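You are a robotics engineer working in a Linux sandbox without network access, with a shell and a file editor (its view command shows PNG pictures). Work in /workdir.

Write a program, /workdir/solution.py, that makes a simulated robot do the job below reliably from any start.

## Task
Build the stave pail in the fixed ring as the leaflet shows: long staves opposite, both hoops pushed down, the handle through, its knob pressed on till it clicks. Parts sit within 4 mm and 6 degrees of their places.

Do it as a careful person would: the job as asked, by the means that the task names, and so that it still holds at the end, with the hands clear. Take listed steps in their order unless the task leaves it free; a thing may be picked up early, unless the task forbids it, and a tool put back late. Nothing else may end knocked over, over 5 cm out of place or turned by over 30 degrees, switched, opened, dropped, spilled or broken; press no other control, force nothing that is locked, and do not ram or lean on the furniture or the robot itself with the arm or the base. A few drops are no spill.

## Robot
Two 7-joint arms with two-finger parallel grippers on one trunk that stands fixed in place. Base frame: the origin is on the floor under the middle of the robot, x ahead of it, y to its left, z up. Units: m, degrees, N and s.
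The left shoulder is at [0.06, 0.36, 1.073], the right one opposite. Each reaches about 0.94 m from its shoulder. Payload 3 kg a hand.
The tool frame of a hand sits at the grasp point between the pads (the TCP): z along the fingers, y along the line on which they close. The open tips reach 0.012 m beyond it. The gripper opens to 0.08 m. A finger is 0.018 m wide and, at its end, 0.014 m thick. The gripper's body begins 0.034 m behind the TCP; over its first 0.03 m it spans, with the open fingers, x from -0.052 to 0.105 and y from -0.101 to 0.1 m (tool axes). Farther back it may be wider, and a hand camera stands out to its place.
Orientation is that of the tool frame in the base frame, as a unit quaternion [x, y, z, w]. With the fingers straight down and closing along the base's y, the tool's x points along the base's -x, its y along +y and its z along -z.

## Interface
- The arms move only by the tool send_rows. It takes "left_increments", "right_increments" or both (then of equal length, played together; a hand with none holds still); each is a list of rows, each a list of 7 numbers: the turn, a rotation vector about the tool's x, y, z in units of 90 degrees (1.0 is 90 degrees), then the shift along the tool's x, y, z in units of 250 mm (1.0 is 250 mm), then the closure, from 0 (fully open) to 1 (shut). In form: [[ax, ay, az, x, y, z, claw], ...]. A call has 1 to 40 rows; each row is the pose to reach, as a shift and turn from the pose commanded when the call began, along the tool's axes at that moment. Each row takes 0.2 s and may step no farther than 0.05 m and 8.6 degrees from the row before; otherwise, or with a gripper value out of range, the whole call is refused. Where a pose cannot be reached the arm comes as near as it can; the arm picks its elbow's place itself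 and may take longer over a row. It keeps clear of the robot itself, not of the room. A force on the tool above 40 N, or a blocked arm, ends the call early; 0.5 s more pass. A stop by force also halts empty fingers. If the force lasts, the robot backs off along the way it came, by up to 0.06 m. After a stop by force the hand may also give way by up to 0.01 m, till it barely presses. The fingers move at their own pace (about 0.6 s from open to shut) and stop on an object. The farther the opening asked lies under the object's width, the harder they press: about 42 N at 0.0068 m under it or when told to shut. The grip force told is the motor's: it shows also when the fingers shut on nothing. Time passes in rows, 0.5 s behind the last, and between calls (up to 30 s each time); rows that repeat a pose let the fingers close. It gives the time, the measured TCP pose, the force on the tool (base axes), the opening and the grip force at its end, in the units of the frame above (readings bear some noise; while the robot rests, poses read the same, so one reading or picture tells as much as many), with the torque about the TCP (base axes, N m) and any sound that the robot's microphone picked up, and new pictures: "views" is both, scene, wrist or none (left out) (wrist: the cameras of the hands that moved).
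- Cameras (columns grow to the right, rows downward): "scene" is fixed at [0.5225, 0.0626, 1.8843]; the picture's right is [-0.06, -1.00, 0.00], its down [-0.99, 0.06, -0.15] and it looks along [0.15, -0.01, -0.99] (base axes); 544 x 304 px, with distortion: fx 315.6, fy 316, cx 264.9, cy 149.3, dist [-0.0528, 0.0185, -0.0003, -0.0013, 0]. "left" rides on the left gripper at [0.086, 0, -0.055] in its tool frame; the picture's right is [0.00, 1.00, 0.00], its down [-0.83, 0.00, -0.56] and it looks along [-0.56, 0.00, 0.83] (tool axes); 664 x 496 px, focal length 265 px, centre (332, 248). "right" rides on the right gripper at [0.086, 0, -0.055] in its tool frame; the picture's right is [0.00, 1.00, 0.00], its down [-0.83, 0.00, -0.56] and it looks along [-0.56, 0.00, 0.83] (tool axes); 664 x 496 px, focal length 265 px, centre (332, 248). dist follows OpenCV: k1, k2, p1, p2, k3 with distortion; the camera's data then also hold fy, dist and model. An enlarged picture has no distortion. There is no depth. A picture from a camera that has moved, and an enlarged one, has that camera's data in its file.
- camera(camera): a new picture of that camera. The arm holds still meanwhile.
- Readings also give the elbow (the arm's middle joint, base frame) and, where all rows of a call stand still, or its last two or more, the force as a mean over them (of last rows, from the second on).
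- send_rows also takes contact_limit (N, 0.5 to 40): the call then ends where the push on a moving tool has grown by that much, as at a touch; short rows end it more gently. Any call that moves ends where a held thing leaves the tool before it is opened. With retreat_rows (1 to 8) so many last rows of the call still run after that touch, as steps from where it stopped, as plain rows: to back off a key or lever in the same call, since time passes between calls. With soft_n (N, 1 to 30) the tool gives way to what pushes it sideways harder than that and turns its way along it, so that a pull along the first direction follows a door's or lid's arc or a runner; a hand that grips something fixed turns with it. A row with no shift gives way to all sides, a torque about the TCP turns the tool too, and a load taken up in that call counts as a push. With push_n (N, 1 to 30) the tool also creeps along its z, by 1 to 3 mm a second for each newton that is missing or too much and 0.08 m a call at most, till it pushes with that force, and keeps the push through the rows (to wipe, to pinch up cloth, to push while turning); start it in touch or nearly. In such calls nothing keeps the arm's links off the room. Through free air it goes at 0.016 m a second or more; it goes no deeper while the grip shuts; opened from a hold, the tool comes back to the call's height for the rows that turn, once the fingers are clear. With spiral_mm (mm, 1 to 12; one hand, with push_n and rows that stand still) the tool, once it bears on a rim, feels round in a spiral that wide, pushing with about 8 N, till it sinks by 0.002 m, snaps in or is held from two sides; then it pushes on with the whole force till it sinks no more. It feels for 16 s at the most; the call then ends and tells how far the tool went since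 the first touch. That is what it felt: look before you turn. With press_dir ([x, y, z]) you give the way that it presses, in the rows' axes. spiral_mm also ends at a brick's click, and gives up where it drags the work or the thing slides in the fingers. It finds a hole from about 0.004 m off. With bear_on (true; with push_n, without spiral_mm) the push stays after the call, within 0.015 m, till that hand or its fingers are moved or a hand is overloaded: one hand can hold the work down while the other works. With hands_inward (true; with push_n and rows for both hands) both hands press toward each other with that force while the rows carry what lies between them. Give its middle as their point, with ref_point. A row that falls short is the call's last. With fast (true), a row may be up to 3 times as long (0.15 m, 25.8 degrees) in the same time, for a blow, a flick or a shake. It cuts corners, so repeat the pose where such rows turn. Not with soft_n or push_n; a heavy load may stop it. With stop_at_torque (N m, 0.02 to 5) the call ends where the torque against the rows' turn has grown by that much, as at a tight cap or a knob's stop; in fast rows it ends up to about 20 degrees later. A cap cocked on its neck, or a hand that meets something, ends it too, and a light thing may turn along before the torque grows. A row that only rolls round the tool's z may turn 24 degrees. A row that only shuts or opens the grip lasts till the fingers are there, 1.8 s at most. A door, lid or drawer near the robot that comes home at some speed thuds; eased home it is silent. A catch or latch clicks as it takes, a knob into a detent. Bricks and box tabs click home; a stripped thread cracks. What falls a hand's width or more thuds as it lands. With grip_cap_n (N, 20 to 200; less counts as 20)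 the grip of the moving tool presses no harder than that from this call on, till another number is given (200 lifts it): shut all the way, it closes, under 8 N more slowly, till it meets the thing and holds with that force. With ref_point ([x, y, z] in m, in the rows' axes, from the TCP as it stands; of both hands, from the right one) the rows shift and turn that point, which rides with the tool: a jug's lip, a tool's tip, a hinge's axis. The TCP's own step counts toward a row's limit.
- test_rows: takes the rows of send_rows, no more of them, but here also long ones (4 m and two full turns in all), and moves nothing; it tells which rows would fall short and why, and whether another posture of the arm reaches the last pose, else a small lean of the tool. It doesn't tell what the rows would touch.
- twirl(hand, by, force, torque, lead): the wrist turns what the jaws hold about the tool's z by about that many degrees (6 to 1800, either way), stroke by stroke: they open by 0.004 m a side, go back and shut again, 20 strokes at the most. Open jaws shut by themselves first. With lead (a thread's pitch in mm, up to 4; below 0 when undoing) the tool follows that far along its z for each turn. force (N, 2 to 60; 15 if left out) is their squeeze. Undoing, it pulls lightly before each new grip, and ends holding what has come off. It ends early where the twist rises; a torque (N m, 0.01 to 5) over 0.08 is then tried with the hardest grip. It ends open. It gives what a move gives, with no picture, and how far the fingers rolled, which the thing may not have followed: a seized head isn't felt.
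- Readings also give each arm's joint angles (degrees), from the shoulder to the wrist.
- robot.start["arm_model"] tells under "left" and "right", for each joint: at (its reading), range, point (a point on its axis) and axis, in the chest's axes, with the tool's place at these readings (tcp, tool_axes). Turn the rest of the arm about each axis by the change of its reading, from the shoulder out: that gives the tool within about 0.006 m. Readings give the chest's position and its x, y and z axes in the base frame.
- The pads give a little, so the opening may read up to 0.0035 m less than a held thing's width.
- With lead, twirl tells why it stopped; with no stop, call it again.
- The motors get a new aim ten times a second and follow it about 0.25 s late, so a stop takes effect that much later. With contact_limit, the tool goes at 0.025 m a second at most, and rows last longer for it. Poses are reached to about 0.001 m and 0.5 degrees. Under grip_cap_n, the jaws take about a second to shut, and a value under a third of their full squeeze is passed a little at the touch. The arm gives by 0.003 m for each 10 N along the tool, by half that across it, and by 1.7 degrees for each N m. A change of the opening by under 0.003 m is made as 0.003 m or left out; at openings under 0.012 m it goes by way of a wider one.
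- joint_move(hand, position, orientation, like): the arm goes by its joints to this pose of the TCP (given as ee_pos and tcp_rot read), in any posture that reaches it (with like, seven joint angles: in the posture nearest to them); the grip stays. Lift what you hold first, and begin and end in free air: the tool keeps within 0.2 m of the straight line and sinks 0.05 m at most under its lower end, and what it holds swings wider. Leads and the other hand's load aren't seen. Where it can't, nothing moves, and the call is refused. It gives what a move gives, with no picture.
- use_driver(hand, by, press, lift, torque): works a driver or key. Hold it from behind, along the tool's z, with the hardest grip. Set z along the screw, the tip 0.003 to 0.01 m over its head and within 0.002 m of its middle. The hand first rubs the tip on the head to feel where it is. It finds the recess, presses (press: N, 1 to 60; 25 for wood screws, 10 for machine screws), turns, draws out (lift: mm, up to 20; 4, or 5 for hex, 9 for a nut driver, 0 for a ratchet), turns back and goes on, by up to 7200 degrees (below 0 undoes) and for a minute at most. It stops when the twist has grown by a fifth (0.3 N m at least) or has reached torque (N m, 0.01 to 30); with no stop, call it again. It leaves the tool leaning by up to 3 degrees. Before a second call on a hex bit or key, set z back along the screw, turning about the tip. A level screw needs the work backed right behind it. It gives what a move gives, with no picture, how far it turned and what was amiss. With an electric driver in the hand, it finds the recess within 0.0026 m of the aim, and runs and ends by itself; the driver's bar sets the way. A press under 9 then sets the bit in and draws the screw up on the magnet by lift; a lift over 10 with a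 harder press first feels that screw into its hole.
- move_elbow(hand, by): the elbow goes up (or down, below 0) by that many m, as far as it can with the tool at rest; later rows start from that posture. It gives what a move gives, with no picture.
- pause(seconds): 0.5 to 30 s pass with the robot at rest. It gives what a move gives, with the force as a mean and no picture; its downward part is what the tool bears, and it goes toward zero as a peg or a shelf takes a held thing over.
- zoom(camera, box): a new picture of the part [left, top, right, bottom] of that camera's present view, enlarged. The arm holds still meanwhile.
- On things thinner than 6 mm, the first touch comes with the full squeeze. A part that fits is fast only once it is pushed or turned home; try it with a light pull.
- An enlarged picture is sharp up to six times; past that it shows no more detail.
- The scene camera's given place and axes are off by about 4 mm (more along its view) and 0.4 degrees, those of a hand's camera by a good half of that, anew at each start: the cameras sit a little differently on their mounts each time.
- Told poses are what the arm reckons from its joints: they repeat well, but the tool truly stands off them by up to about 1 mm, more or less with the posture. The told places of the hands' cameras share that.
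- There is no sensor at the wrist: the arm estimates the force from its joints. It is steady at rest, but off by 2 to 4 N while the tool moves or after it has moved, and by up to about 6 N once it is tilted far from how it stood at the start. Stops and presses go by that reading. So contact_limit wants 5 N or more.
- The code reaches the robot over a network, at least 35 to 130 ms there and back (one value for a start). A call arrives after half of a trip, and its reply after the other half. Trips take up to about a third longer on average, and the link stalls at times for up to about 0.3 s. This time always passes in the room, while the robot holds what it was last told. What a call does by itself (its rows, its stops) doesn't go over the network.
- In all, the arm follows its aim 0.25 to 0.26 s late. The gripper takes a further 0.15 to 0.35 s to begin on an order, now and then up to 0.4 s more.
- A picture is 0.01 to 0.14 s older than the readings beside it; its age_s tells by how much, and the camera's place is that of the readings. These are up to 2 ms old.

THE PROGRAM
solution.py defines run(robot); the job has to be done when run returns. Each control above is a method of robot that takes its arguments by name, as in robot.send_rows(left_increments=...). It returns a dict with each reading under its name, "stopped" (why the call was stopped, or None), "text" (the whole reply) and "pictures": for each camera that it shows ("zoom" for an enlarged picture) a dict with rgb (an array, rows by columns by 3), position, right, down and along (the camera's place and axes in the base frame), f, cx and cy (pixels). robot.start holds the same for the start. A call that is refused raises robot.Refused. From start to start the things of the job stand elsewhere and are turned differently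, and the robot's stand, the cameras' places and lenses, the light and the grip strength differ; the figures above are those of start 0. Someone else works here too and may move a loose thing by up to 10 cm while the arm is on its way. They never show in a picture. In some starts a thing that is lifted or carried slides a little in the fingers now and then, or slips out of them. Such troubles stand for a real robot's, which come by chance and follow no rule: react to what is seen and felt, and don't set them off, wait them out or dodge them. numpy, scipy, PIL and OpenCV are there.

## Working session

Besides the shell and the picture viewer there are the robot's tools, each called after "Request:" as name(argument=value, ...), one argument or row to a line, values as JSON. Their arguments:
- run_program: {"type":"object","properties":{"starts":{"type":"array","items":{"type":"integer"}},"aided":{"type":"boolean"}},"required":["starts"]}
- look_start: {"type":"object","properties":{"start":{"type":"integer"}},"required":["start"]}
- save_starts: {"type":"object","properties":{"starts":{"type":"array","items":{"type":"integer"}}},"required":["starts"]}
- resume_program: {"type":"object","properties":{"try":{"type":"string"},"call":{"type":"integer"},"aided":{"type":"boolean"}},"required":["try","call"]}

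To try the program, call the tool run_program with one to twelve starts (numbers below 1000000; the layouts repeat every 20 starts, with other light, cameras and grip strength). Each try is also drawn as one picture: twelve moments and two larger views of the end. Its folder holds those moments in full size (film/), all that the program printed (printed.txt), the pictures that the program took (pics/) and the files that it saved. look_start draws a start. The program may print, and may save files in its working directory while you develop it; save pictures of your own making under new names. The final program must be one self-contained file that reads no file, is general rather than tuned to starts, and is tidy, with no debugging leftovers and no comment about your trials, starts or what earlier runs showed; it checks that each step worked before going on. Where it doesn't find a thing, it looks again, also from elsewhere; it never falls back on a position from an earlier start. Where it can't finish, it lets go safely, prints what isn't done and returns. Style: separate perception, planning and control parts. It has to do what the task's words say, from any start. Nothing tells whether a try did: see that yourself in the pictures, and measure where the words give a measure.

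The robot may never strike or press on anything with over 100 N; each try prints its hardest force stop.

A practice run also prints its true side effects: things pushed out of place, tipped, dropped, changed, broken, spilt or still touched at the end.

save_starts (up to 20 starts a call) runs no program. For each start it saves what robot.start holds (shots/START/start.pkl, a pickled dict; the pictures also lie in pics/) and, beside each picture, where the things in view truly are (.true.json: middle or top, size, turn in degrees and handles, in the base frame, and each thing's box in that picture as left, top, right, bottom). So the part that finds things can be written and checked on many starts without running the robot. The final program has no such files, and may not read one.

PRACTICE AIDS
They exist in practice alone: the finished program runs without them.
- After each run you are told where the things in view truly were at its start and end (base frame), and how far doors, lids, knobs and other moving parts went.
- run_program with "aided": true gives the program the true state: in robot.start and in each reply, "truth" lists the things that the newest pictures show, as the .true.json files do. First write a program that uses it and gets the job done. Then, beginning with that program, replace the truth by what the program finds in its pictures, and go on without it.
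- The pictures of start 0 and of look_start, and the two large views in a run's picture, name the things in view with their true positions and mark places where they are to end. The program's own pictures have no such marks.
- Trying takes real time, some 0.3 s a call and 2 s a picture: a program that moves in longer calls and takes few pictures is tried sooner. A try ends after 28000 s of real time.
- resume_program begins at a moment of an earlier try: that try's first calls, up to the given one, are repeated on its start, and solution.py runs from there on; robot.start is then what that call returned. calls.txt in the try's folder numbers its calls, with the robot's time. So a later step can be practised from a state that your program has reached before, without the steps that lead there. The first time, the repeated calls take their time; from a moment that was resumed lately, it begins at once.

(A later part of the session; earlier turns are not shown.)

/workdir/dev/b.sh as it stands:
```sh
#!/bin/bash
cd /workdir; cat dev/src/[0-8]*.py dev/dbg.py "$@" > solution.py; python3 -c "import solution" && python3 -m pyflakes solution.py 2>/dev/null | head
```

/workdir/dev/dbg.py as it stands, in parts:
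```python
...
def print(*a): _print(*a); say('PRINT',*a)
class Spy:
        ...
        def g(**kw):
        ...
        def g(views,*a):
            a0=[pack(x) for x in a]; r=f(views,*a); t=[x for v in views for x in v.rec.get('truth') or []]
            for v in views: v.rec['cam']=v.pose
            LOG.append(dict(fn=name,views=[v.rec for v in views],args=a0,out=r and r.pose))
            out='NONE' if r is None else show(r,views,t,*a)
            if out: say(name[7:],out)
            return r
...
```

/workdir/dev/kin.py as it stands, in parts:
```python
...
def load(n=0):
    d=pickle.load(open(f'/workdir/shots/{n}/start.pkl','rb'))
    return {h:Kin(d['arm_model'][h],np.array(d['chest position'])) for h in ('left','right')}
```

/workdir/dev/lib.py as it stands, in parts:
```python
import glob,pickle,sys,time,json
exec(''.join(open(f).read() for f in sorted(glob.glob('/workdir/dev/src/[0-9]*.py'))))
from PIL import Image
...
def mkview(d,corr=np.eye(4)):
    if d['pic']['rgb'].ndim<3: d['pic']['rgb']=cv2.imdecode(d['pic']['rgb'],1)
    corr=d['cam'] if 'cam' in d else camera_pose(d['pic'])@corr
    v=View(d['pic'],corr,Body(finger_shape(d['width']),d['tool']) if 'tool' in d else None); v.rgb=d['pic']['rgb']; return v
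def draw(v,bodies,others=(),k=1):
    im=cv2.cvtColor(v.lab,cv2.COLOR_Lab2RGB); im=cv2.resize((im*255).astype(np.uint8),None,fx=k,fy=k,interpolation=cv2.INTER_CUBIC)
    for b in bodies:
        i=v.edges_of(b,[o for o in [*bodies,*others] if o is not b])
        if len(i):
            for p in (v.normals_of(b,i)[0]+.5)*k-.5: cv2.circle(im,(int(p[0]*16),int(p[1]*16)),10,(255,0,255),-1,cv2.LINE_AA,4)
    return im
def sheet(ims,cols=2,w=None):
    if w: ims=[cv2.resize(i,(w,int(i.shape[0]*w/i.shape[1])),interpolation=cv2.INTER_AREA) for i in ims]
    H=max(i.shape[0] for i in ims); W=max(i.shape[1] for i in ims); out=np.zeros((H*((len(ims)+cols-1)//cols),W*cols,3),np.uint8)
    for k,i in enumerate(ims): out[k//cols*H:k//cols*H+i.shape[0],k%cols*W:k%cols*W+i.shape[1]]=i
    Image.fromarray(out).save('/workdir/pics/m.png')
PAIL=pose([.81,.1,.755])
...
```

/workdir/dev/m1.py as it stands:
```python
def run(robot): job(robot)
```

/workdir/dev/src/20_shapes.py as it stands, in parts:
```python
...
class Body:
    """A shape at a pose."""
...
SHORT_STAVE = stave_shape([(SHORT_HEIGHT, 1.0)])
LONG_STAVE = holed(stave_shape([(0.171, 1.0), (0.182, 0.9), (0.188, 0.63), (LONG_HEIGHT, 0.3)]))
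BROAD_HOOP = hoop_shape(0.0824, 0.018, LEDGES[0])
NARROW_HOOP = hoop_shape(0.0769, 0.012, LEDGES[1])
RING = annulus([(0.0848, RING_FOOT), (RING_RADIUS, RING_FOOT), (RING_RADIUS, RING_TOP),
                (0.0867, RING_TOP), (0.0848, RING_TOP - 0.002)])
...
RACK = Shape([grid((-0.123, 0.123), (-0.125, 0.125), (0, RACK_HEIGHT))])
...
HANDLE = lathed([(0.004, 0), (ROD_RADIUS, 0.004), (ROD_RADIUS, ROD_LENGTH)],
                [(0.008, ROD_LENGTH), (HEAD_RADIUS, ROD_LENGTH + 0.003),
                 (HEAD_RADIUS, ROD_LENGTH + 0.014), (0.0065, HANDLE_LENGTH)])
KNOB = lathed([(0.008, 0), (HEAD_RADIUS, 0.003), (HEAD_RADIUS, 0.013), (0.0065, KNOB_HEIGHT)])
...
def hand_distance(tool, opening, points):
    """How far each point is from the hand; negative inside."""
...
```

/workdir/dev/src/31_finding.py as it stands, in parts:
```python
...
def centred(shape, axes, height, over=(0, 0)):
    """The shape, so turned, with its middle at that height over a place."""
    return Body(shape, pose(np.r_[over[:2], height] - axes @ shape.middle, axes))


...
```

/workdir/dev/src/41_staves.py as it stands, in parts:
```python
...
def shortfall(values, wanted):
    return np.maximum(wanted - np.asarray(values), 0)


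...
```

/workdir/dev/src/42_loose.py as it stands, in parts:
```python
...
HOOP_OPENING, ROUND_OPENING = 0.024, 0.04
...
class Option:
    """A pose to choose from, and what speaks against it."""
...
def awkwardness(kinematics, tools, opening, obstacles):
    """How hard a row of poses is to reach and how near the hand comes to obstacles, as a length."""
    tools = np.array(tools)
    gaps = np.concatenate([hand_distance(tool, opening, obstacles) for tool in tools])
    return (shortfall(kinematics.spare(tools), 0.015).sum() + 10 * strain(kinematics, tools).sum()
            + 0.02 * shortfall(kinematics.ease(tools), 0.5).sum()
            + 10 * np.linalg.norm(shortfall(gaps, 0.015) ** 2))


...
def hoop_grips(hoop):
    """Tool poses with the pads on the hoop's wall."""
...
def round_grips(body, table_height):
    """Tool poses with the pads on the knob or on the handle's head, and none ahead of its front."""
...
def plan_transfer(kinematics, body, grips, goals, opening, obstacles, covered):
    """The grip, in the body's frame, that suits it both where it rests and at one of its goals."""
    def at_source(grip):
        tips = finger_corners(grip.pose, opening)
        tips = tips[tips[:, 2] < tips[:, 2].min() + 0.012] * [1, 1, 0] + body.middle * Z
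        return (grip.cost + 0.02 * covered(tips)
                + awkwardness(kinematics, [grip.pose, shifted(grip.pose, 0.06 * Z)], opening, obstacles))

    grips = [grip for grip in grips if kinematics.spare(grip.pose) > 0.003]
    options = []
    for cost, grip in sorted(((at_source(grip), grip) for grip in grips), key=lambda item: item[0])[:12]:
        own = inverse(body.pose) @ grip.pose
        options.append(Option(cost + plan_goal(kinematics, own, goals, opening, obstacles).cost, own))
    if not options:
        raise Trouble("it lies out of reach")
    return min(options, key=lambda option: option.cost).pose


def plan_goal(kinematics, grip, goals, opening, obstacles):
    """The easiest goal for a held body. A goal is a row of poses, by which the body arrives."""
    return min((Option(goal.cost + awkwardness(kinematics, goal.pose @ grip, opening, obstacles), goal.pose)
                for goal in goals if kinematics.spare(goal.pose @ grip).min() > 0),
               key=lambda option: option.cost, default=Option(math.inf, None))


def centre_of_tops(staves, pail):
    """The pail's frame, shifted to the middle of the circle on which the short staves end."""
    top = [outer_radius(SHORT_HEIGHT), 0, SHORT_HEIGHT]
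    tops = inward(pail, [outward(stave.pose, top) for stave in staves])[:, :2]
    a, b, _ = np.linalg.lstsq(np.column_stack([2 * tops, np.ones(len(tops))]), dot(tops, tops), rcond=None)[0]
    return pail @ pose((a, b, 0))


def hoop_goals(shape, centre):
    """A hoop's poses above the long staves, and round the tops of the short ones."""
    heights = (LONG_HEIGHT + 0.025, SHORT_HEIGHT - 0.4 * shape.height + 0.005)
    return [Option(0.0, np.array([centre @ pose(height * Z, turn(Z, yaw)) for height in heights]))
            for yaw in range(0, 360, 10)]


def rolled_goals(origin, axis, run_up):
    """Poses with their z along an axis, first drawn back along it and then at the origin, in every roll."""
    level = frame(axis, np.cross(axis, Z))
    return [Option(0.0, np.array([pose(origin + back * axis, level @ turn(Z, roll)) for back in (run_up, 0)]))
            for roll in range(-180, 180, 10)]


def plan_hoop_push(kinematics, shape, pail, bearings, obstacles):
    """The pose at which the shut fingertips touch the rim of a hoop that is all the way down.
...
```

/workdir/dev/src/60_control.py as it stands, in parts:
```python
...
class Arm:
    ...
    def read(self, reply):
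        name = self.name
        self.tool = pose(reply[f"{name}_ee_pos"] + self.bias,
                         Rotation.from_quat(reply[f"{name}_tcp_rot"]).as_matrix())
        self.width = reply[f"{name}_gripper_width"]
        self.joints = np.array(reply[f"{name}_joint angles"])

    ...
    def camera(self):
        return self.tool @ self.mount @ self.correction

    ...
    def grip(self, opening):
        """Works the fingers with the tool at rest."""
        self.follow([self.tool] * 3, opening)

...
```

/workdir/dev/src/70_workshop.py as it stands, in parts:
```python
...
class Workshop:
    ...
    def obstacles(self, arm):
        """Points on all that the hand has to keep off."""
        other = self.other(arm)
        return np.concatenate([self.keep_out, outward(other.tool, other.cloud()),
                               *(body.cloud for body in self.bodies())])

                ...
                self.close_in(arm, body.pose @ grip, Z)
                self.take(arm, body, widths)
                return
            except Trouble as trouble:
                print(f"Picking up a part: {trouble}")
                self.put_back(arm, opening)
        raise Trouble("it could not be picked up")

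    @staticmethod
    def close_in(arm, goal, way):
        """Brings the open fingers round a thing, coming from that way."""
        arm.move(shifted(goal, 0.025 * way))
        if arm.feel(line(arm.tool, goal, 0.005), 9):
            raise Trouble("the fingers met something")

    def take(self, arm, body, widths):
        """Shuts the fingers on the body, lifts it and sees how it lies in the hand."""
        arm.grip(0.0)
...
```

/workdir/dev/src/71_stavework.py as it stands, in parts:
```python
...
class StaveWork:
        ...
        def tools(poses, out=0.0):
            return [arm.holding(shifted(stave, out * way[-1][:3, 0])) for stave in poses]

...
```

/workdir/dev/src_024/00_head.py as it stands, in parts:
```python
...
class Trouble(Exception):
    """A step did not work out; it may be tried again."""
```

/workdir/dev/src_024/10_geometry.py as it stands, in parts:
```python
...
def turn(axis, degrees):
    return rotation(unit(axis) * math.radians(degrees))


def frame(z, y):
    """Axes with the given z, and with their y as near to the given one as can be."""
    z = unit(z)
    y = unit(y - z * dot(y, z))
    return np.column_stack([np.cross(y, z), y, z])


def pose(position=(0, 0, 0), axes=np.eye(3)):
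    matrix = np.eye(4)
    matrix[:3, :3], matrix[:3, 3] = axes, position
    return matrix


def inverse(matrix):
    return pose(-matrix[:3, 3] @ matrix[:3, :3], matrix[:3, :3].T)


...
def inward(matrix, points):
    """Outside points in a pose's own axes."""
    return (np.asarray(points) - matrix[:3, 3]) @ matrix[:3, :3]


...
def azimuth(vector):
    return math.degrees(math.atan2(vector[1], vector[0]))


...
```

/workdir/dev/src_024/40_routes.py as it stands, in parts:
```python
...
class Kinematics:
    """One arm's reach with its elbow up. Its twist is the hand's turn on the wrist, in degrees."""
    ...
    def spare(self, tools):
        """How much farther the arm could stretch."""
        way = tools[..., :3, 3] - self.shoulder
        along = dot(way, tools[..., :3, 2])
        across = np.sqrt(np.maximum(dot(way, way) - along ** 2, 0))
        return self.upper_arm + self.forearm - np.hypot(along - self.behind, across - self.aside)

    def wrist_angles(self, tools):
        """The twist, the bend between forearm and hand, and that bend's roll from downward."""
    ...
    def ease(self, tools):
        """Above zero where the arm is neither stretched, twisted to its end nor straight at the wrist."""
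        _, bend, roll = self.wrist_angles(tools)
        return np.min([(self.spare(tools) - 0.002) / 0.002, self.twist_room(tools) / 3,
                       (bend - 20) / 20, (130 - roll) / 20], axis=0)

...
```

```bash
cd /workdir; cat > /tmp/a.py <<'E'
exec(open('dev/lib.py').read())
st=pickle.load(open('shots/1/start.pkl','rb')); K={h:Kinematics(st['arm_model'][h],pose(st['chest position'])) for h in('left','right')}
seated=[Body(LONG_STAVE if abs(a)==90 else SHORT_STAVE,PAIL@pose(axes=turn(Z,a))) for a in range(-162,180,36)]
obs=np.concatenate([b.cloud for b in seated+[Body(RING,PAIL),Body(RACK,pose([.75,-.18,.74]))]]); print(len(obs))
def d(k,T): return '%s z%s x%s spare %.0f ease %.1f wrist %s gap %.1f'%(T[:3,3],T[:3,2],T[:3,0],k.spare(T)*1e3,k.ease(T),np.array(k.wrist_angles(T)).round(),hand_distance(T,.02,obs).min()*1e3)
print(centre_of_tops(seated,PAIL)[:3,3])
for sh,xy in ((BROAD_HOOP,(.943,.381)),(BROAD_HOOP,(.943,.306)),(BROAD_HOOP,(.87,.306)),(NARROW_HOOP,(.669,.514)),(NARROW_HOOP,(.76,.34))):
    t=time.time(); b=Body(sh,pose([*xy,.74])); goals=hoop_goals(sh,PAIL); g=plan_transfer(K['left'],b,hoop_grips(b),goals,HOOP_OPENING,obs,lambda p:0)
    o=plan_goal(K['left'],g,goals,.018,obs); print(xy,'%.1fs'%(time.time()-t),o.cost); print('  ',d(K['left'],b.pose@g)); print('  ',d(K['left'],o.pose[1]@g))
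for sh in (BROAD_HOOP,NARROW_HOOP):
    for h,be in (('left',range(100,181,5)),('right',range(260,179,-5))):
        t=time.time(); T=plan_hoop_push(K[h],sh,PAIL,be,obs); print('push',h,'%.1fs'%(time.time()-t),round(azimuth(T[:3,3]-PAIL[:3,3])),d(K[h],T))
b=centred(HANDLE,frame(Y,np.cross(Y,Z)),.758,(.644,.134)); goals=rolled_goals(np.array([.81,.015,.92]),Y,.17)
t=time.time(); g=plan_transfer(K['left'],b,round_grips(b,.74),goals,.04,obs,lambda p:0); o=plan_goal(K['left'],g,goals,.04,obs); print('handle',time.time()-t,o.cost,g[:3,3]*1e3)
for T in (b.pose@g,*(o.pose@g)): print('  ',d(K['left'],T))
goals=rolled_goals(np.array([.81,.027,.92]),-Y,.042)
for b in [centred(KNOB,np.eye(3),.75,xy) for xy in((.6,.03),(.72,-.02))]+[centred(KNOB,frame(w,np.cross(w,Z)),.751,(.68,0)) for w in (X,Y,-X,-Y)]:
    t=time.time(); g=plan_transfer(K['right'],b,round_grips(b,.74),goals,.04,obs,lambda p:0); o=plan_goal(K['right'],g,goals,.04,obs); print('knob',b.pose[:3,2],'%.1fs'%(time.time()-t),o.cost,g[:3,3]*1e3)
    for T in (b.pose@g,o.pose[1]@g): print('  ',d(K['right'],T))
E
python3 /tmp/a.py
```

```text
5624
[0.81 0.1  0.76]
(0.943, 0.381) 3.0s 0.004125662873543948
   [0.88 0.33 0.76] z[ 0.2  -0.24 -0.95] x[ 0.61 -0.73  0.31] spare 16 ease 1.3 wrist [118.  46.  19.] gap 62.4
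   [0.75 0.04 0.9 ] z[ 0.24 -0.2  -0.95] x[ 0.73 -0.61  0.31] spare 100 ease 0.6 wrist [-202.   33.    9.] gap 2.9
(0.943, 0.306) 3.0s 0.004125662873543945
   [0.87 0.27 0.76] z[ 0.15 -0.27 -0.95] x[ 0.48 -0.82  0.31] spare 15 ease 1.4 wrist [112.  48.  20.] gap 27.8
   [0.75 0.04 0.9 ] z[ 0.24 -0.2  -0.95] x[ 0.73 -0.61  0.31] spare 100 ease 0.6 wrist [-202.   33.    9.] gap 2.9
(0.87, 0.306) 5.4s 0.0037516706923154887
   [0.81 0.36 0.76] z[ 0.  0. -1.] x[0.64 0.77 0.  ] spare 52 ease 1.4 wrist [-130.   49.    0.] gap 89.4
   [0.73 0.13 0.9 ] z[ 0.  0. -1.] x[0.34 0.94 0.  ] spare 95 ease 1.7 wrist [-91.  54.   0.] gap 5.0
(0.669, 0.514) 9.9s 0.003125796504564465
   [0.74 0.53 0.76] z[ 0.  0. -1.] x[ 0.17 -0.98  0.  ] spare 93 ease 1.1 wrist [86. 41.  0.] gap 222.2
   [0.74 0.13 0.9 ] z[ 0.  0. -1.] x[0.34 0.94 0.  ] spare 90 ease 1.7 wrist [-91.  55.   0.] gap 5.0
(0.76, 0.34) 9.1s 0.003125796504564469
   [0.84 0.35 0.76] z[ 0.  0. -1.] x[ 0.17 -0.98  0.  ] spare 23 ease 1.8 wrist [101.  56.   0.] gap 55.9
   [0.74 0.13 0.9 ] z[ 0.  0. -1.] x[0.34 0.94 0.  ] spare 90 ease 1.7 wrist [-91.  55.   0.] gap 5.0
push left 1.0s 100 [0.79 0.19 0.81] z[ 0.11 -0.63 -0.77] x[-0.13  0.75 -0.64] spare 85 ease 1.4 wrist [-111.   48.   55.] gap 2.3
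push right 1.1s -100 [0.79 0.01 0.81] z[ 0.11  0.63 -0.77] x[-0.13 -0.75 -0.64] spare 43 ease 1.1 wrist [94. 42. 54.] gap 2.3
push left 0.6s 105 [0.79 0.19 0.87] z[ 0.11 -0.41 -0.91] x[ 0.23 -0.88  0.42] spare 96 ease 1.2 wrist [92. 44. 34.] gap 3.2
push right 0.6s -105 [0.79 0.01 0.87] z[ 0.11  0.41 -0.91] x[0.23 0.88 0.42] spare 42 ease 1.2 wrist [-112.   45.   28.] gap 3.2
handle 2.8390157222747803 0.0016997637195695935 [  0.     0.   174.85]
   [0.64 0.22 0.76] z[-0.   -0.71 -0.71] x[-0.   -0.71  0.71] spare 198 ease 1.5 wrist [41. 49. 68.] gap 48.2
   [0.81 0.36 0.92] z[-0.   -0.71 -0.71] x[-0.   -0.71  0.71] spare 42 ease 2.9 wrist [64. 78. 45.] gap 171.8
   [0.81 0.19 0.92] z[-0.   -0.71 -0.71] x[-0.   -0.71  0.71] spare 57 ease 2.3 wrist [71. 66. 50.] gap 5.3
knob [0. 0. 1.] 12.0s 0.00234300410447812 [ 0.  0. 15.]
   [0.6  0.03 0.76] z[ 0.  0. -1.] x[0. 1. 0.] spare 131 ease 0.8 wrist [-126.   35.    0.] gap 24.5
   [0.81 0.01 0.92] z[0. 1. 0.] x[-0.  0.  1.] spare 22 ease 1.6 wrist [-59.  78.  97.] gap 5.0
knob [0. 0. 1.] 10.5s 0.0023430041044781203 [ 0.  0. 15.]
   [ 0.72 -0.02  0.76] z[ 0.  0. -1.] x[-0.17 -0.98  0.  ] spare 56 ease 1.4 wrist [53. 48.  0.] gap 16.7
   [0.81 0.01 0.92] z[0. 1. 0.] x[ 0.  0. -1.] spare 22 ease 1.6 wrist [121.  78.  97.] gap 5.0
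knob [1. 0. 0.] 1.8s 0.0022034734240073666 [ 4.  0. 14.]
   [0.68 0.   0.76] z[ 0.  0. -1.] x[-1.  0.  0.] spare 77 ease 1.2 wrist [-30.  44.   0.] gap 18.0
   [0.81 0.01 0.92] z[ 0.34  0.   -0.94] x[0. 1. 0.] spare 29 ease 1.3 wrist [-125.   48.   13.] gap 6.1
knob [0. 1. 0.] 2.3s 0.0022034734240073714 [ 4.  0. 14.]
   [0.68 0.   0.76] z[ 0.  0. -1.] x[-0. -1.  0.] spare 79 ease 1.2 wrist [60. 43.  0.] gap 3.0
   [0.81 0.01 0.92] z[ 0.34  0.   -0.94] x[0. 1. 0.] spare 29 ease 1.3 wrist [-125.   48.   13.] gap 6.1
knob [-1. -0. -0.] 2.3s 0.0022034734240073666 [ 4.  0. 14.]
   [0.68 0.   0.76] z[ 0.  0. -1.] x[-1. -0.  0.] spare 84 ease 1.1 wrist [-30.  42.   0.] gap 18.0
   [0.81 0.01 0.92] z[ 0.34  0.   -0.94] x[ 0. -1.  0.] spare 29 ease 1.4 wrist [55. 48. 13.] gap 6.1
knob [-0. -1. -0.] 2.3s 0.0022034734240073757 [ 4.  0. 14.]
   [ 0.68 -0.    0.76] z[ 0.  0. -1.] x[0. 1. 0.] spare 83 ease 1.1 wrist [-120.   43.    0.] gap 9.0
   [0.81 0.01 0.92] z[ 0.34  0.   -0.94] x[0. 1. 0.] spare 29 ease 1.3 wrist [-125.   48.   13.] gap 6.1
```

```bash
cd /workdir; python3 - <<'E'
p='/workdir/dev/src/42_loose.py'; s=open(p).read()
s=s.replace('''    tools = np.array(tools)
    gaps = np.concatenate([hand_distance(tool, opening, obstacles) for tool in tools])
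''','''    tools, gaps = np.array(tools), []
    for tool in tools:
        near = (np.abs(inward(tool, obstacles) - [0.03, 0, -0.14]) < [0.1, 0.12, 0.17]).all(axis=1)
        gaps.append(hand_distance(tool, opening, obstacles[near]))
''').replace("shortfall(gaps, 0.015) ** 2))","shortfall(np.concatenate(gaps), 0.015) ** 2))")
s=s.replace('''        options.append(Option(cost + plan_goal(kinematics, own, goals, opening, obstacles).cost, own))''','''        options.append(Option(cost + plan_goal(kinematics, grip.pose, own, goals, opening, obstacles).cost, own))''')
a=s.index("def plan_goal"); b=s.index("def centre_of_tops")
s=s[:a]+'''def plan_goal(kinematics, tool, grip, goals, opening, obstacles):
    """The easiest goal for a body that the tool holds. A goal is a row of poses, by which the body arrives."""
    twist = kinematics.wrist_angles(tool)[0]

    def option(tools):
        camera_below = max(-tools[-1][2, 0], 0)
        return (1e-5 * abs(kinematics.wrist_angles(tools[0])[0] - twist) + 0.005 * camera_below
                + awkwardness(kinematics, tools, opening, obstacles))

    return min((Option(option(goal @ grip), goal) for goal in goals if kinematics.spare(goal @ grip).min() > 0),
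               key=lambda choice: choice.cost, default=Option(math.inf, None))


'''+s[b:]
s=s.replace("def option(tools)","def cost(tools)").replace("Option(option(goal","Option(cost(goal").replace("key=lambda choice: choice.cost","key=lambda option: option.cost")
s=s.replace('''    return [Option(0.0, np.array([centre @ pose(height * Z, turn(Z, yaw)) for height in heights]))
            for yaw in range(0, 360, 10)]''','''    return np.array([[centre @ pose(height * Z, turn(Z, yaw)) for height in heights]
                     for yaw in range(0, 360, 10)])''')
s=s.replace('''    return [Option(0.0, np.array([pose(origin + back * axis, level @ turn(Z, roll)) for back in (run_up, 0)]))
            for roll in range(-180, 180, 10)]''','''    return np.array([[pose(origin + back * axis, level @ turn(Z, roll)) for back in (run_up, 0)]
                     for roll in range(-180, 180, 10)])''')
open(p,'w').write(s)
p='/workdir/dev/src/70_workshop.py'; s=open(p).read()
s=s.replace('''    @staticmethod
    def close_in''','''    def choose_goal(self, arm, goals, opening):
        """The row of poses, among the goals for the load, that the arm manages best."""
        goal = plan_goal(arm.kinematics, arm.tool, inverse(arm.load.pose), goals, opening, self.obstacles(arm))
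        if goal.pose is None:
            raise Trouble("as it is held, its place is out of reach")
        return goal.pose

    @staticmethod
    def close_in''')
open(p,'w').write(s)
import re
for p in ('72_hoopwork','73_handlework'):
    p='/workdir/dev/src/'+p+'.py'; s=open(p).read()
    s=re.sub(r'''        goal = plan_goal\(arm.kinematics, inverse\(arm.load.pose\), goals, (\w+), shop.obstacles\(arm\)\)
        if goal.pose is None:
            raise Trouble\(.*\)
        (\w+, \w+) = goal.pose''',r'        \2 = shop.choose_goal(arm, goals, \1)',s)
    open(p,'w').write(s)
E
sed -i "s/plan_goal(K\['\(left\|right\)'\],g,/plan_goal(K['\1'],b.pose@g,g,/g" /tmp/a.py; python3 /tmp/a.py | grep -v push | cut -c1-130 | head -22; dev/b.sh dev/m1.py
```

```text
5624
[0.81 0.1  0.76]
(0.943, 0.381) 0.5s 0.004239101729581812
   [0.87 0.42 0.76] z[ 0.15  0.27 -0.95] x[0.48 0.82 0.31] spare 16 ease 1.4 wrist [-109.   49.   20.] gap 133.6
   [0.75 0.16 0.9 ] z[ 0.24  0.2  -0.95] x[0.73 0.61 0.31] spare 118 ease 1.1 wrist [-106.   42.   23.] gap 2.2
(0.943, 0.306) 0.5s 0.00429105166424407
   [0.88 0.36 0.76] z[ 0.2   0.24 -0.95] x[0.61 0.73 0.31] spare 15 ease 1.4 wrist [-116.   47.   19.] gap 77.0
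   [0.75 0.16 0.9 ] z[ 0.24  0.2  -0.95] x[0.73 0.61 0.31] spare 118 ease 1.1 wrist [-106.   42.   23.] gap 2.2
(0.87, 0.306) 1.0s 0.00392168384248176
   [0.79 0.33 0.76] z[ 0.  0. -1.] x[0.34 0.94 0.  ] spare 66 ease 1.3 wrist [-108.   46.    0.] gap 84.0
   [0.73 0.13 0.9 ] z[ 0.  0. -1.] x[0.34 0.94 0.  ] spare 95 ease 1.7 wrist [-91.  54.   0.] gap 5.0
(0.669, 0.514) 1.2s 0.004416280971628325
   [0.75 0.51 0.76] z[ 0.  0. -1.] x[ 0. -1.  0.] spare 95 ease 1.0 wrist [77. 41.  0.] gap 208.3
   [0.74 0.07 0.9 ] z[ 0.  0. -1.] x[-0.34  0.94  0.  ] spare 71 ease 1.9 wrist [-47.  57.   0.] gap 5.0
(0.76, 0.34) 1.4s 0.004352183682521512
   [0.8  0.41 0.76] z[ 0.  0. -1.] x[ 0.87 -0.5   0.  ] spare 58 ease 1.4 wrist [-214.   47.    0.] gap 112.6
   [0.74 0.13 0.9 ] z[ 0.  0. -1.] x[0.34 0.94 0.  ] spare 90 ease 1.7 wrist [-91.  55.   0.] gap 5.0
handle 0.5408720970153809 0.0019296445880536551 [  0.     0.   174.85]
   [0.64 0.22 0.76] z[-0.   -0.71 -0.71] x[-0.   -0.71  0.71] spare 198 ease 1.5 wrist [41. 49. 68.] gap 48.2
   [0.81 0.36 0.92] z[-0.   -0.71 -0.71] x[-0.   -0.71  0.71] spare 42 ease 2.9 wrist [64. 78. 45.] gap 171.8
   [0.81 0.19 0.92] z[-0.   -0.71 -0.71] x[-0.   -0.71  0.71] spare 57 ease 2.3 wrist [71. 66. 50.] gap 5.3
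knob [0. 0. 1.] 1.9s 0.0023568763217735296 [ 0.  0. 15.]
```

Request:
run_program(
  starts=[1],
  aided=true,
)

```text
start 1: the program crashed; ended at 0 s after 0 calls; force stops 0; side effects: none; picture: runs/027_start1/film.png
truly, at the start (base frame, m): long stave middle [0.854, -0.263, 0.843], turned -180.0 degrees; short stave middle [0.785, -0.18, 0.81], turned -180.0 degrees; short stave middle [0.785, -0.097, 0.81], turned -180.0 degrees; short stave middle [0.717, -0.263, 0.81], turned -180.0 degrees; short stave middle [0.717, -0.18, 0.81], turned -180.0 degrees; long stave middle [0.854, -0.097, 0.843], turned -180.0 degrees; short stave middle [0.717, -0.097, 0.81], turned -180.0 degrees; short stave middle [0.649, -0.263, 0.81], turned -180.0 degrees; short stave middle [0.649, -0.18, 0.81], turned -180.0 degrees; short stave middle [0.649, -0.097, 0.81], turned -180.0 degrees; broad hoop middle [0.87, 0.335, 0.749], turned -90.0 degrees; narrow hoop middle [0.688, 0.414, 0.746], turned -86.0 degrees; pail handle middle [0.644, 0.134, 0.758], turned 0.0 degrees; handle knob middle [0.671, 0.014, 0.75], turned -19.0 degrees; pail bottom middle [0.81, 0.1, 0.761], turned -90.0 degrees
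truly, at the end (base frame, m): long stave middle [0.854, -0.263, 0.843], turned -180.0 degrees; short stave middle [0.785, -0.18, 0.81], turned -180.0 degrees; short stave middle [0.785, -0.097, 0.81], turned -180.0 degrees; short stave middle [0.717, -0.263, 0.81], turned -180.0 degrees; short stave middle [0.717, -0.18, 0.81], turned -180.0 degrees; long stave middle [0.854, -0.097, 0.843], turned -180.0 degrees; short stave middle [0.717, -0.097, 0.81], turned -180.0 degrees; short stave middle [0.649, -0.263, 0.81], turned -180.0 degrees; short stave middle [0.649, -0.18, 0.81], turned -180.0 degrees; short stave middle [0.649, -0.097, 0.81], turned -180.0 degrees; broad hoop middle [0.87, 0.335, 0.749], turned -90.0 degrees; narrow hoop middle [0.688, 0.414, 0.746], turned -86.0 degrees; pail handle middle [0.644, 0.134, 0.758], turned 0.0 degrees; handle knob middle [0.671, 0.014, 0.75], turned -19.0 degrees; pail bottom middle [0.81, 0.1, 0.761], turned -90.0 degrees
real 0
Traceback (most recent call last):
  File "solution.py", line 2313, in run
    def run(robot): job(robot)
                    ~~~^^^^^^^
  File "solution.py", line 2311, in job
    for k in range(first,min(last+1,len(steps))): say('######## step',k); steps[k](); report(R,'   =>'); save(shop,str(k))
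                                                  ~~~^^^^^^^^^^^^^^^^^^^
  File "solution.py", line 2219, in say
    def say(*a): print('[%d]'%CALLS[0],*a,file=QUIET,flush=True)
                 ~~~~~^^^^^^^^^^^^^^^^^^^^^^^^^^^^^^^^^^^^^^^^^^
TypeError: print() got an unexpected keyword argument 'file'
```

```bash
cd /workdir; sed -i "s/^def say(\*a): print(/def say(*a): _print(/" dev/dbg.py; dev/b.sh dev/m1.py
```

```text
(no output)
```

Request:
run_program(
  starts=[1],
  aided=true,
)

```text
start 1: the program crashed; ended at 174 s after 129 calls; force stops 0; side effects: none; picture: runs/028_start1/film.png
truly, at the start (base frame, m): long stave middle [0.854, -0.263, 0.843], turned -180.0 degrees; short stave middle [0.785, -0.18, 0.81], turned -180.0 degrees; short stave middle [0.785, -0.097, 0.81], turned -180.0 degrees; short stave middle [0.717, -0.263, 0.81], turned -180.0 degrees; short stave middle [0.717, -0.18, 0.81], turned -180.0 degrees; long stave middle [0.854, -0.097, 0.843], turned -180.0 degrees; short stave middle [0.717, -0.097, 0.81], turned -180.0 degrees; short stave middle [0.649, -0.263, 0.81], turned -180.0 degrees; short stave middle [0.649, -0.18, 0.81], turned -180.0 degrees; short stave middle [0.649, -0.097, 0.81], turned -180.0 degrees; broad hoop middle [0.87, 0.335, 0.749], turned -90.0 degrees; narrow hoop middle [0.688, 0.414, 0.746], turned -86.0 degrees; pail handle middle [0.644, 0.134, 0.758], turned 0.0 degrees; handle knob middle [0.671, 0.014, 0.75], turned -19.0 degrees; pail bottom middle [0.81, 0.1, 0.761], turned -90.0 degrees
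truly, at the end (base frame, m): long stave middle [0.81, 0.119, 0.776], turned -90.0 degrees; short stave middle [0.785, -0.18, 0.81], turned -180.0 degrees; short stave middle [0.785, -0.097, 0.81], turned -180.0 degrees; short stave middle [0.717, -0.263, 0.81], turned -180.0 degrees; short stave middle [0.717, -0.18, 0.81], turned -180.0 degrees; long stave middle [0.854, -0.097, 0.843], turned -180.0 degrees; short stave middle [0.717, -0.097, 0.81], turned -180.0 degrees; short stave middle [0.649, -0.263, 0.81], turned -180.0 degrees; short stave middle [0.649, -0.18, 0.81], turned -180.0 degrees; short stave middle [0.649, -0.097, 0.81], turned -180.0 degrees; broad hoop middle [0.87, 0.335, 0.749], turned -90.0 degrees; narrow hoop middle [0.688, 0.414, 0.746], turned -86.0 degrees; pail handle middle [0.644, 0.134, 0.758], turned 0.0 degrees; handle knob middle [0.671, 0.014, 0.75], turned -19.0 degrees; pail bottom middle [0.81, 0.102, 0.761], turned -90.0 degrees; leaflet middle [1.095, 0.192, 0.873], turned -84.0 degrees
real 142
Traceback (most recent call last):
  File "solution.py", line 2313, in run
    def run(robot): job(robot)
                    ~~~^^^^^^^
  File "solution.py", line 2311, in job
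    for k in range(first,min(last+1,len(steps))): say('######## step',k); steps[k](); report(R,'   =>'); save(shop,str(k))
                                                                          ~~~~~~~~^^
  File "solution.py", line 2309, in <lambda>
    steps=[survey,lambda:StaveWork(shop).run(),lambda:HoopWork(shop,BROAD_HOOP).run(),lambda:HoopWork(shop,NARROW_HOOP).run(),handle,knob]
                         ~~~~~~~~~~~~~~~~~~~^^
  File "solution.py", line 1756, in run
    self.inspect(arm)
    ~~~~~~~~~~~~^^^^^
  File "solution.py", line 2304, in insp2
    def insp2(s,arm): insp(s,arm); report(R,'   ->')
                      ~~~~^^^^^^^
  File "solution.py", line 1910, in inspect
    self.measure(arm)
    ~~~~~~~~~~~~^^^^^
  File "solution.py", line 1929, in measure
    raise Trouble("a stave does not stand in the groove")
<run_path>.Trouble: a stave does not stand in the groove
```

```bash
cd /workdir; cat runs/028_start1/dbg.txt; tail -25 runs/028_start1/calls.txt | cut -c1-170
```

```text
[0] ######## step 0
[88] survey [809.8  99.6 755. ] [ 0.8 -0.8  1.6]
[88]    => 
[88] STATE 0
[88] ######## step 1
[88] === seat -90
[94] racked lean -0.5 sway 0.1 foot [-0.6  0.1  0.3] sup 0.76 vs truth [1.1 0.1 0.4] tilt 0/0.5
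[99] held LON shift [-0.5  0.3  0.8] turn [ 0.2 -0.1  0.3] sup 0.78 vs truth [1.8 0.4 0. ] tilt 0/0.1
[104] held LON shift [-1.4  0.6  0.4] turn [ 0.1 -0.   0.3] sup 0.85 vs truth [0.1 1.6 0.6] tilt 1/0.2
[106] held LON shift [-0.2  0.1  0.1] turn [0.3 0.1 0.1] sup 0.79 vs truth [-0.1  1.4  0. ] tilt 0/0.3
[118] seated NONE
[123] seated NONE
[129] seated NONE
105 140.3 s send_rows
106 140.3 s zoom
107 141.5 s send_rows
108 142.4 s send_rows
109 143.4 s send_rows
110 146.3 s send_rows
111 147.9 s send_rows
112 149.2 s send_rows
113 150.0 s send_rows
114 153.9 s send_rows
115 154.9 s send_rows
116 155.8 s send_rows
117 156.8 s send_rows
118 156.8 s zoom
119 159.0 s send_rows
120 160.0 s send_rows
121 160.9 s send_rows
122 161.8 s send_rows
123 161.9 s zoom
124 168.7 s send_rows
125 170.9 s send_rows
126 171.8 s send_rows
127 172.8 s send_rows
128 173.7 s send_rows
129 173.8 s zoom
```

View /workdir/runs/028_start1/film.png

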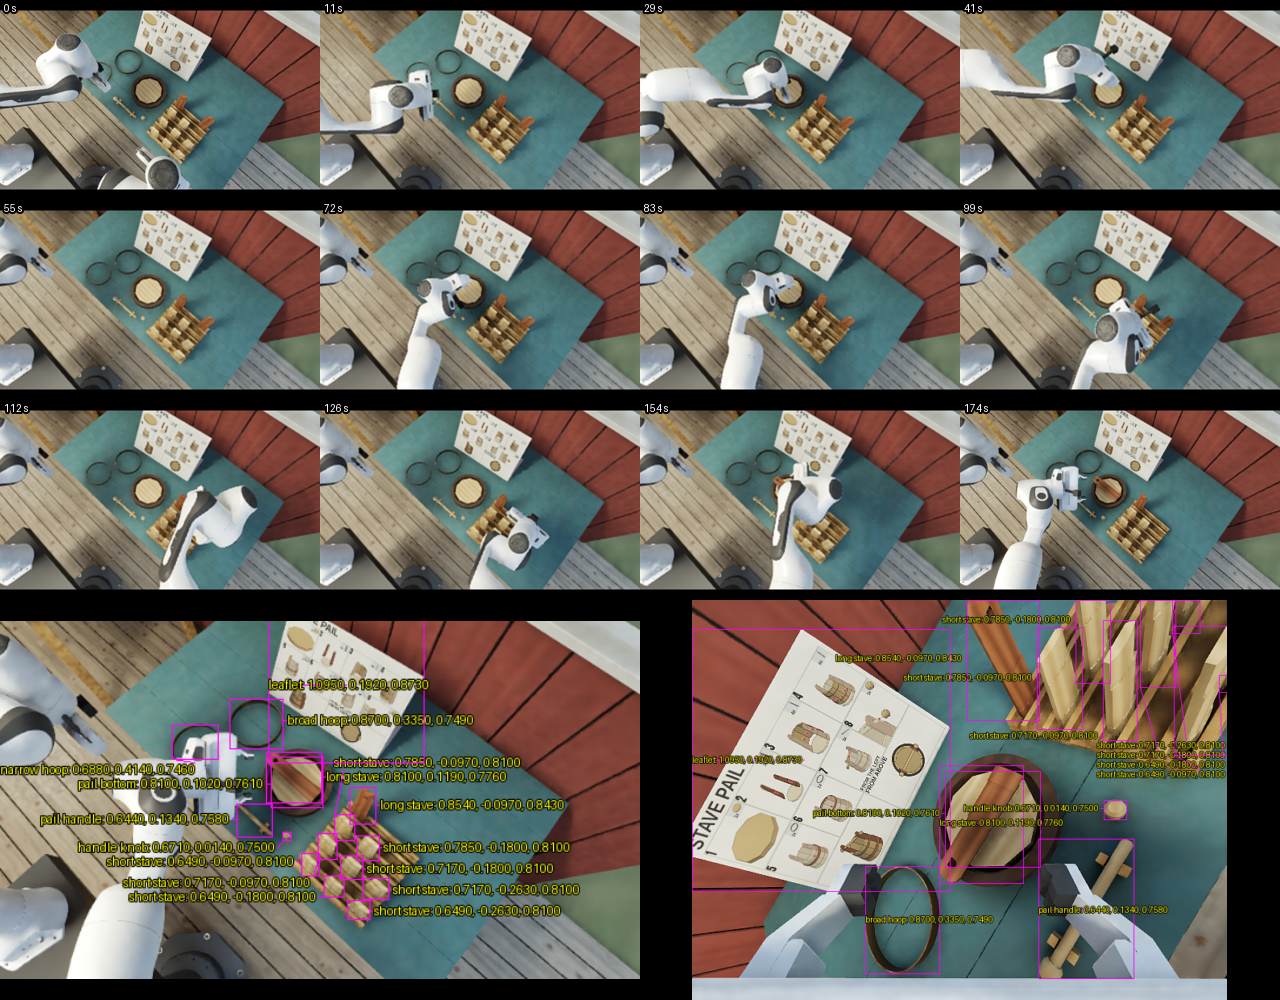

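```bash
cd /workdir; cat > /tmp/a.py <<'E'
exec(open('dev/lib.py').read())
L=pickle.load(open('runs/028_start1/log.pkl','rb')); ims=[]
for r in L[2:5]:
    d=r['views'][-1]; v=mkview(d); ims.append(draw(v,[])); print(d['call'],d['tool'][:3,3],d['tool'][:3,2],[t for t in d['truth'] if t['name'] in('long stave','pail bottom')])
sheet(ims,3,440)
E
rm -f pics/m.png; python3 /tmp/a.py; ls runs/028_start1 runs/028_start1/film; sed -n 95,118p runs/028_start1/calls.txt
```

```text
104 [0.81 0.03 0.97] [ 0.    0.57 -0.82] [{'name': 'long stave', 'centre': [0.809, 0.027, 0.895], 'size': [0.024, 0.051, 0.19], 'yaw': -91.0, 'tilt': 1, 'foot_top_z': [0.8, 0.991]}, {'name': 'long stave', 'centre': [0.854, -0.097, 0.843], 'size': [0.024, 0.051, 0.19], 'yaw': -180.0, 'tilt': 0, 'foot_top_z': [0.748, 0.938]}, {'name': 'pail bottom', 'centre': [0.81, 0.1, 0.761], 'size': [0.15, 0.158, 0.012], 'yaw': -90.0, 'tilt': 0, 'foot_top_z': [0.755, 0.767]}]
106 [0.81 0.03 0.96] [-0.01  0.57 -0.82] [{'name': 'long stave', 'centre': [0.81, 0.026, 0.884], 'size': [0.024, 0.051, 0.19], 'yaw': -90.0, 'tilt': 0, 'foot_top_z': [0.789, 0.979]}, {'name': 'long stave', 'centre': [0.854, -0.097, 0.843], 'size': [0.024, 0.051, 0.19], 'yaw': -180.0, 'tilt': 0, 'foot_top_z': [0.748, 0.938]}, {'name': 'pail bottom', 'centre': [0.81, 0.1, 0.761], 'size': [0.15, 0.158, 0.012], 'yaw': -90.0, 'tilt': 0, 'foot_top_z': [0.755, 0.767]}]
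118 [0.77 0.03 1.01] [-0.09  0.62 -0.78] [{'name': 'long stave', 'centre': [0.81, 0.119, 0.776], 'size': [0.024, 0.051, 0.19], 'yaw': -90.0, 'tilt': 86, 'foot_top_z': [0.757, 0.796]}, {'name': 'long stave', 'centre': [0.854, -0.097, 0.843], 'size': [0.024, 0.051, 0.19], 'yaw': -180.0, 'tilt': 0, 'foot_top_z': [0.748, 0.938]}, {'name': 'pail bottom', 'centre': [0.81, 0.102, 0.761], 'size': [0.15, 0.158, 0.012], 'yaw': -90.0, 'tilt': 0, 'foot_top_z': [0.755, 0.767]}]
runs/028_start1:
calls.txt
dbg.txt
film
film.png
log.pkl
pics
printed.txt
solution.py
state_0.pkl

runs/028_start1/film:
00_0s.png
01_11s.png
02_29s.png
03_41s.png
04_55s.png
05_72s.png
06_83s.png
07_99s.png
08_112s.png
09_126s.png
10_154s.png
11_174s.png
95 125.8 s send_rows
96 127.4 s send_rows
97 129.4 s send_rows
98 131.2 s send_rows
99 131.2 s zoom
100 136.2 s send_rows
101 137.1 s send_rows
102 138.0 s send_rows
103 139.0 s send_rows
104 139.0 s zoom
105 140.3 s send_rows
106 140.3 s zoom
107 141.5 s send_rows
108 142.4 s send_rows
109 143.4 s send_rows
110 146.3 s send_rows
111 147.9 s send_rows
112 149.2 s send_rows
113 150.0 s send_rows
114 153.9 s send_rows
115 154.9 s send_rows
116 155.8 s send_rows
117 156.8 s send_rows
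118 156.8 s zoom
```

```bash
cd /workdir; cat > dev/e2.py <<'E'
def run(robot):
    s=robot.start; print({k:s[k] for k in s if k.startswith('right') and 'elbow' not in k})
    r=robot.camera(camera='right'); print([t for t in r['truth'] if t['name'] in('long stave','pail bottom')])
E
dev/b.sh dev/e2.py
```

```text
(no output)
```

Request:
resume_program(
  try="028_start1",
  call=113,
  aided=true,
)

```text
start 1: the program ran to its end; ended at 150 s after 1 calls; force stops 0; side effects: none; picture: runs/029_start1/film.png
truly, at the start (base frame, m): long stave middle [0.854, -0.263, 0.843], turned -180.0 degrees; short stave middle [0.785, -0.18, 0.81], turned -180.0 degrees; short stave middle [0.785, -0.097, 0.81], turned -180.0 degrees; short stave middle [0.717, -0.263, 0.81], turned -180.0 degrees; short stave middle [0.717, -0.18, 0.81], turned -180.0 degrees; long stave middle [0.854, -0.097, 0.843], turned -180.0 degrees; short stave middle [0.717, -0.097, 0.81], turned -180.0 degrees; short stave middle [0.649, -0.263, 0.81], turned -180.0 degrees; short stave middle [0.649, -0.18, 0.81], turned -180.0 degrees; short stave middle [0.649, -0.097, 0.81], turned -180.0 degrees; broad hoop middle [0.87, 0.335, 0.749], turned -90.0 degrees; narrow hoop middle [0.688, 0.414, 0.746], turned -86.0 degrees; pail handle middle [0.644, 0.134, 0.758], turned 0.0 degrees; handle knob middle [0.671, 0.014, 0.75], turned -19.0 degrees; pail bottom middle [0.81, 0.1, 0.761], turned -90.0 degrees
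truly, at the end (base frame, m): long stave middle [0.81, 0.119, 0.776], turned -90.0 degrees; short stave middle [0.785, -0.18, 0.81], turned -180.0 degrees; short stave middle [0.785, -0.097, 0.81], turned -180.0 degrees; short stave middle [0.717, -0.263, 0.81], turned -180.0 degrees; short stave middle [0.717, -0.18, 0.81], turned -180.0 degrees; long stave middle [0.854, -0.097, 0.843], turned -180.0 degrees; short stave middle [0.717, -0.097, 0.81], turned -180.0 degrees; short stave middle [0.649, -0.263, 0.81], turned -180.0 degrees; short stave middle [0.649, -0.18, 0.81], turned -180.0 degrees; short stave middle [0.649, -0.097, 0.81], turned -180.0 degrees; broad hoop middle [0.87, 0.335, 0.749], turned -90.0 degrees; narrow hoop middle [0.688, 0.414, 0.746], turned -86.0 degrees; pail handle middle [0.644, 0.134, 0.758], turned 0.0 degrees; handle knob middle [0.671, 0.014, 0.75], turned -19.0 degrees; pail bottom middle [0.81, 0.102, 0.761], turned -90.0 degrees; leaflet middle [1.095, 0.192, 0.873], turned -84.0 degrees
{'right_ee_pos': [0.8099, 0.0115, 0.951], 'right_tcp_rot': [0.677, -0.672, -0.215, -0.212], 'right_wrist_force': [0.3, 0.1, 0.6], 'right_torque': [-0.21, 0.04, -0.1], 'right_gripper_width': 0.0722, 'right_grasp_force': 0.0, 'right_joint angles': [3.6, 65.6, 36.9, 48.3, 0.3, 59.8, -73.1], "right joints allow a turn about the tool's z of": [200.0, -140.0]}
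[{'name': 'long stave', 'centre': [0.81, 0.119, 0.776], 'size': [0.024, 0.051, 0.19], 'yaw': -90.0, 'tilt': 86, 'foot_top_z': [0.757, 0.796]}, {'name': 'long stave', 'centre': [0.854, -0.097, 0.843], 'size': [0.024, 0.051, 0.19], 'yaw': -180.0, 'tilt': 0, 'foot_top_z': [0.748, 0.938]}, {'name': 'pail bottom', 'centre': [0.81, 0.102, 0.761], 'size': [0.15, 0.158, 0.012], 'yaw': -90.0, 'tilt': 0, 'foot_top_z': [0.755, 0.767]}]
```

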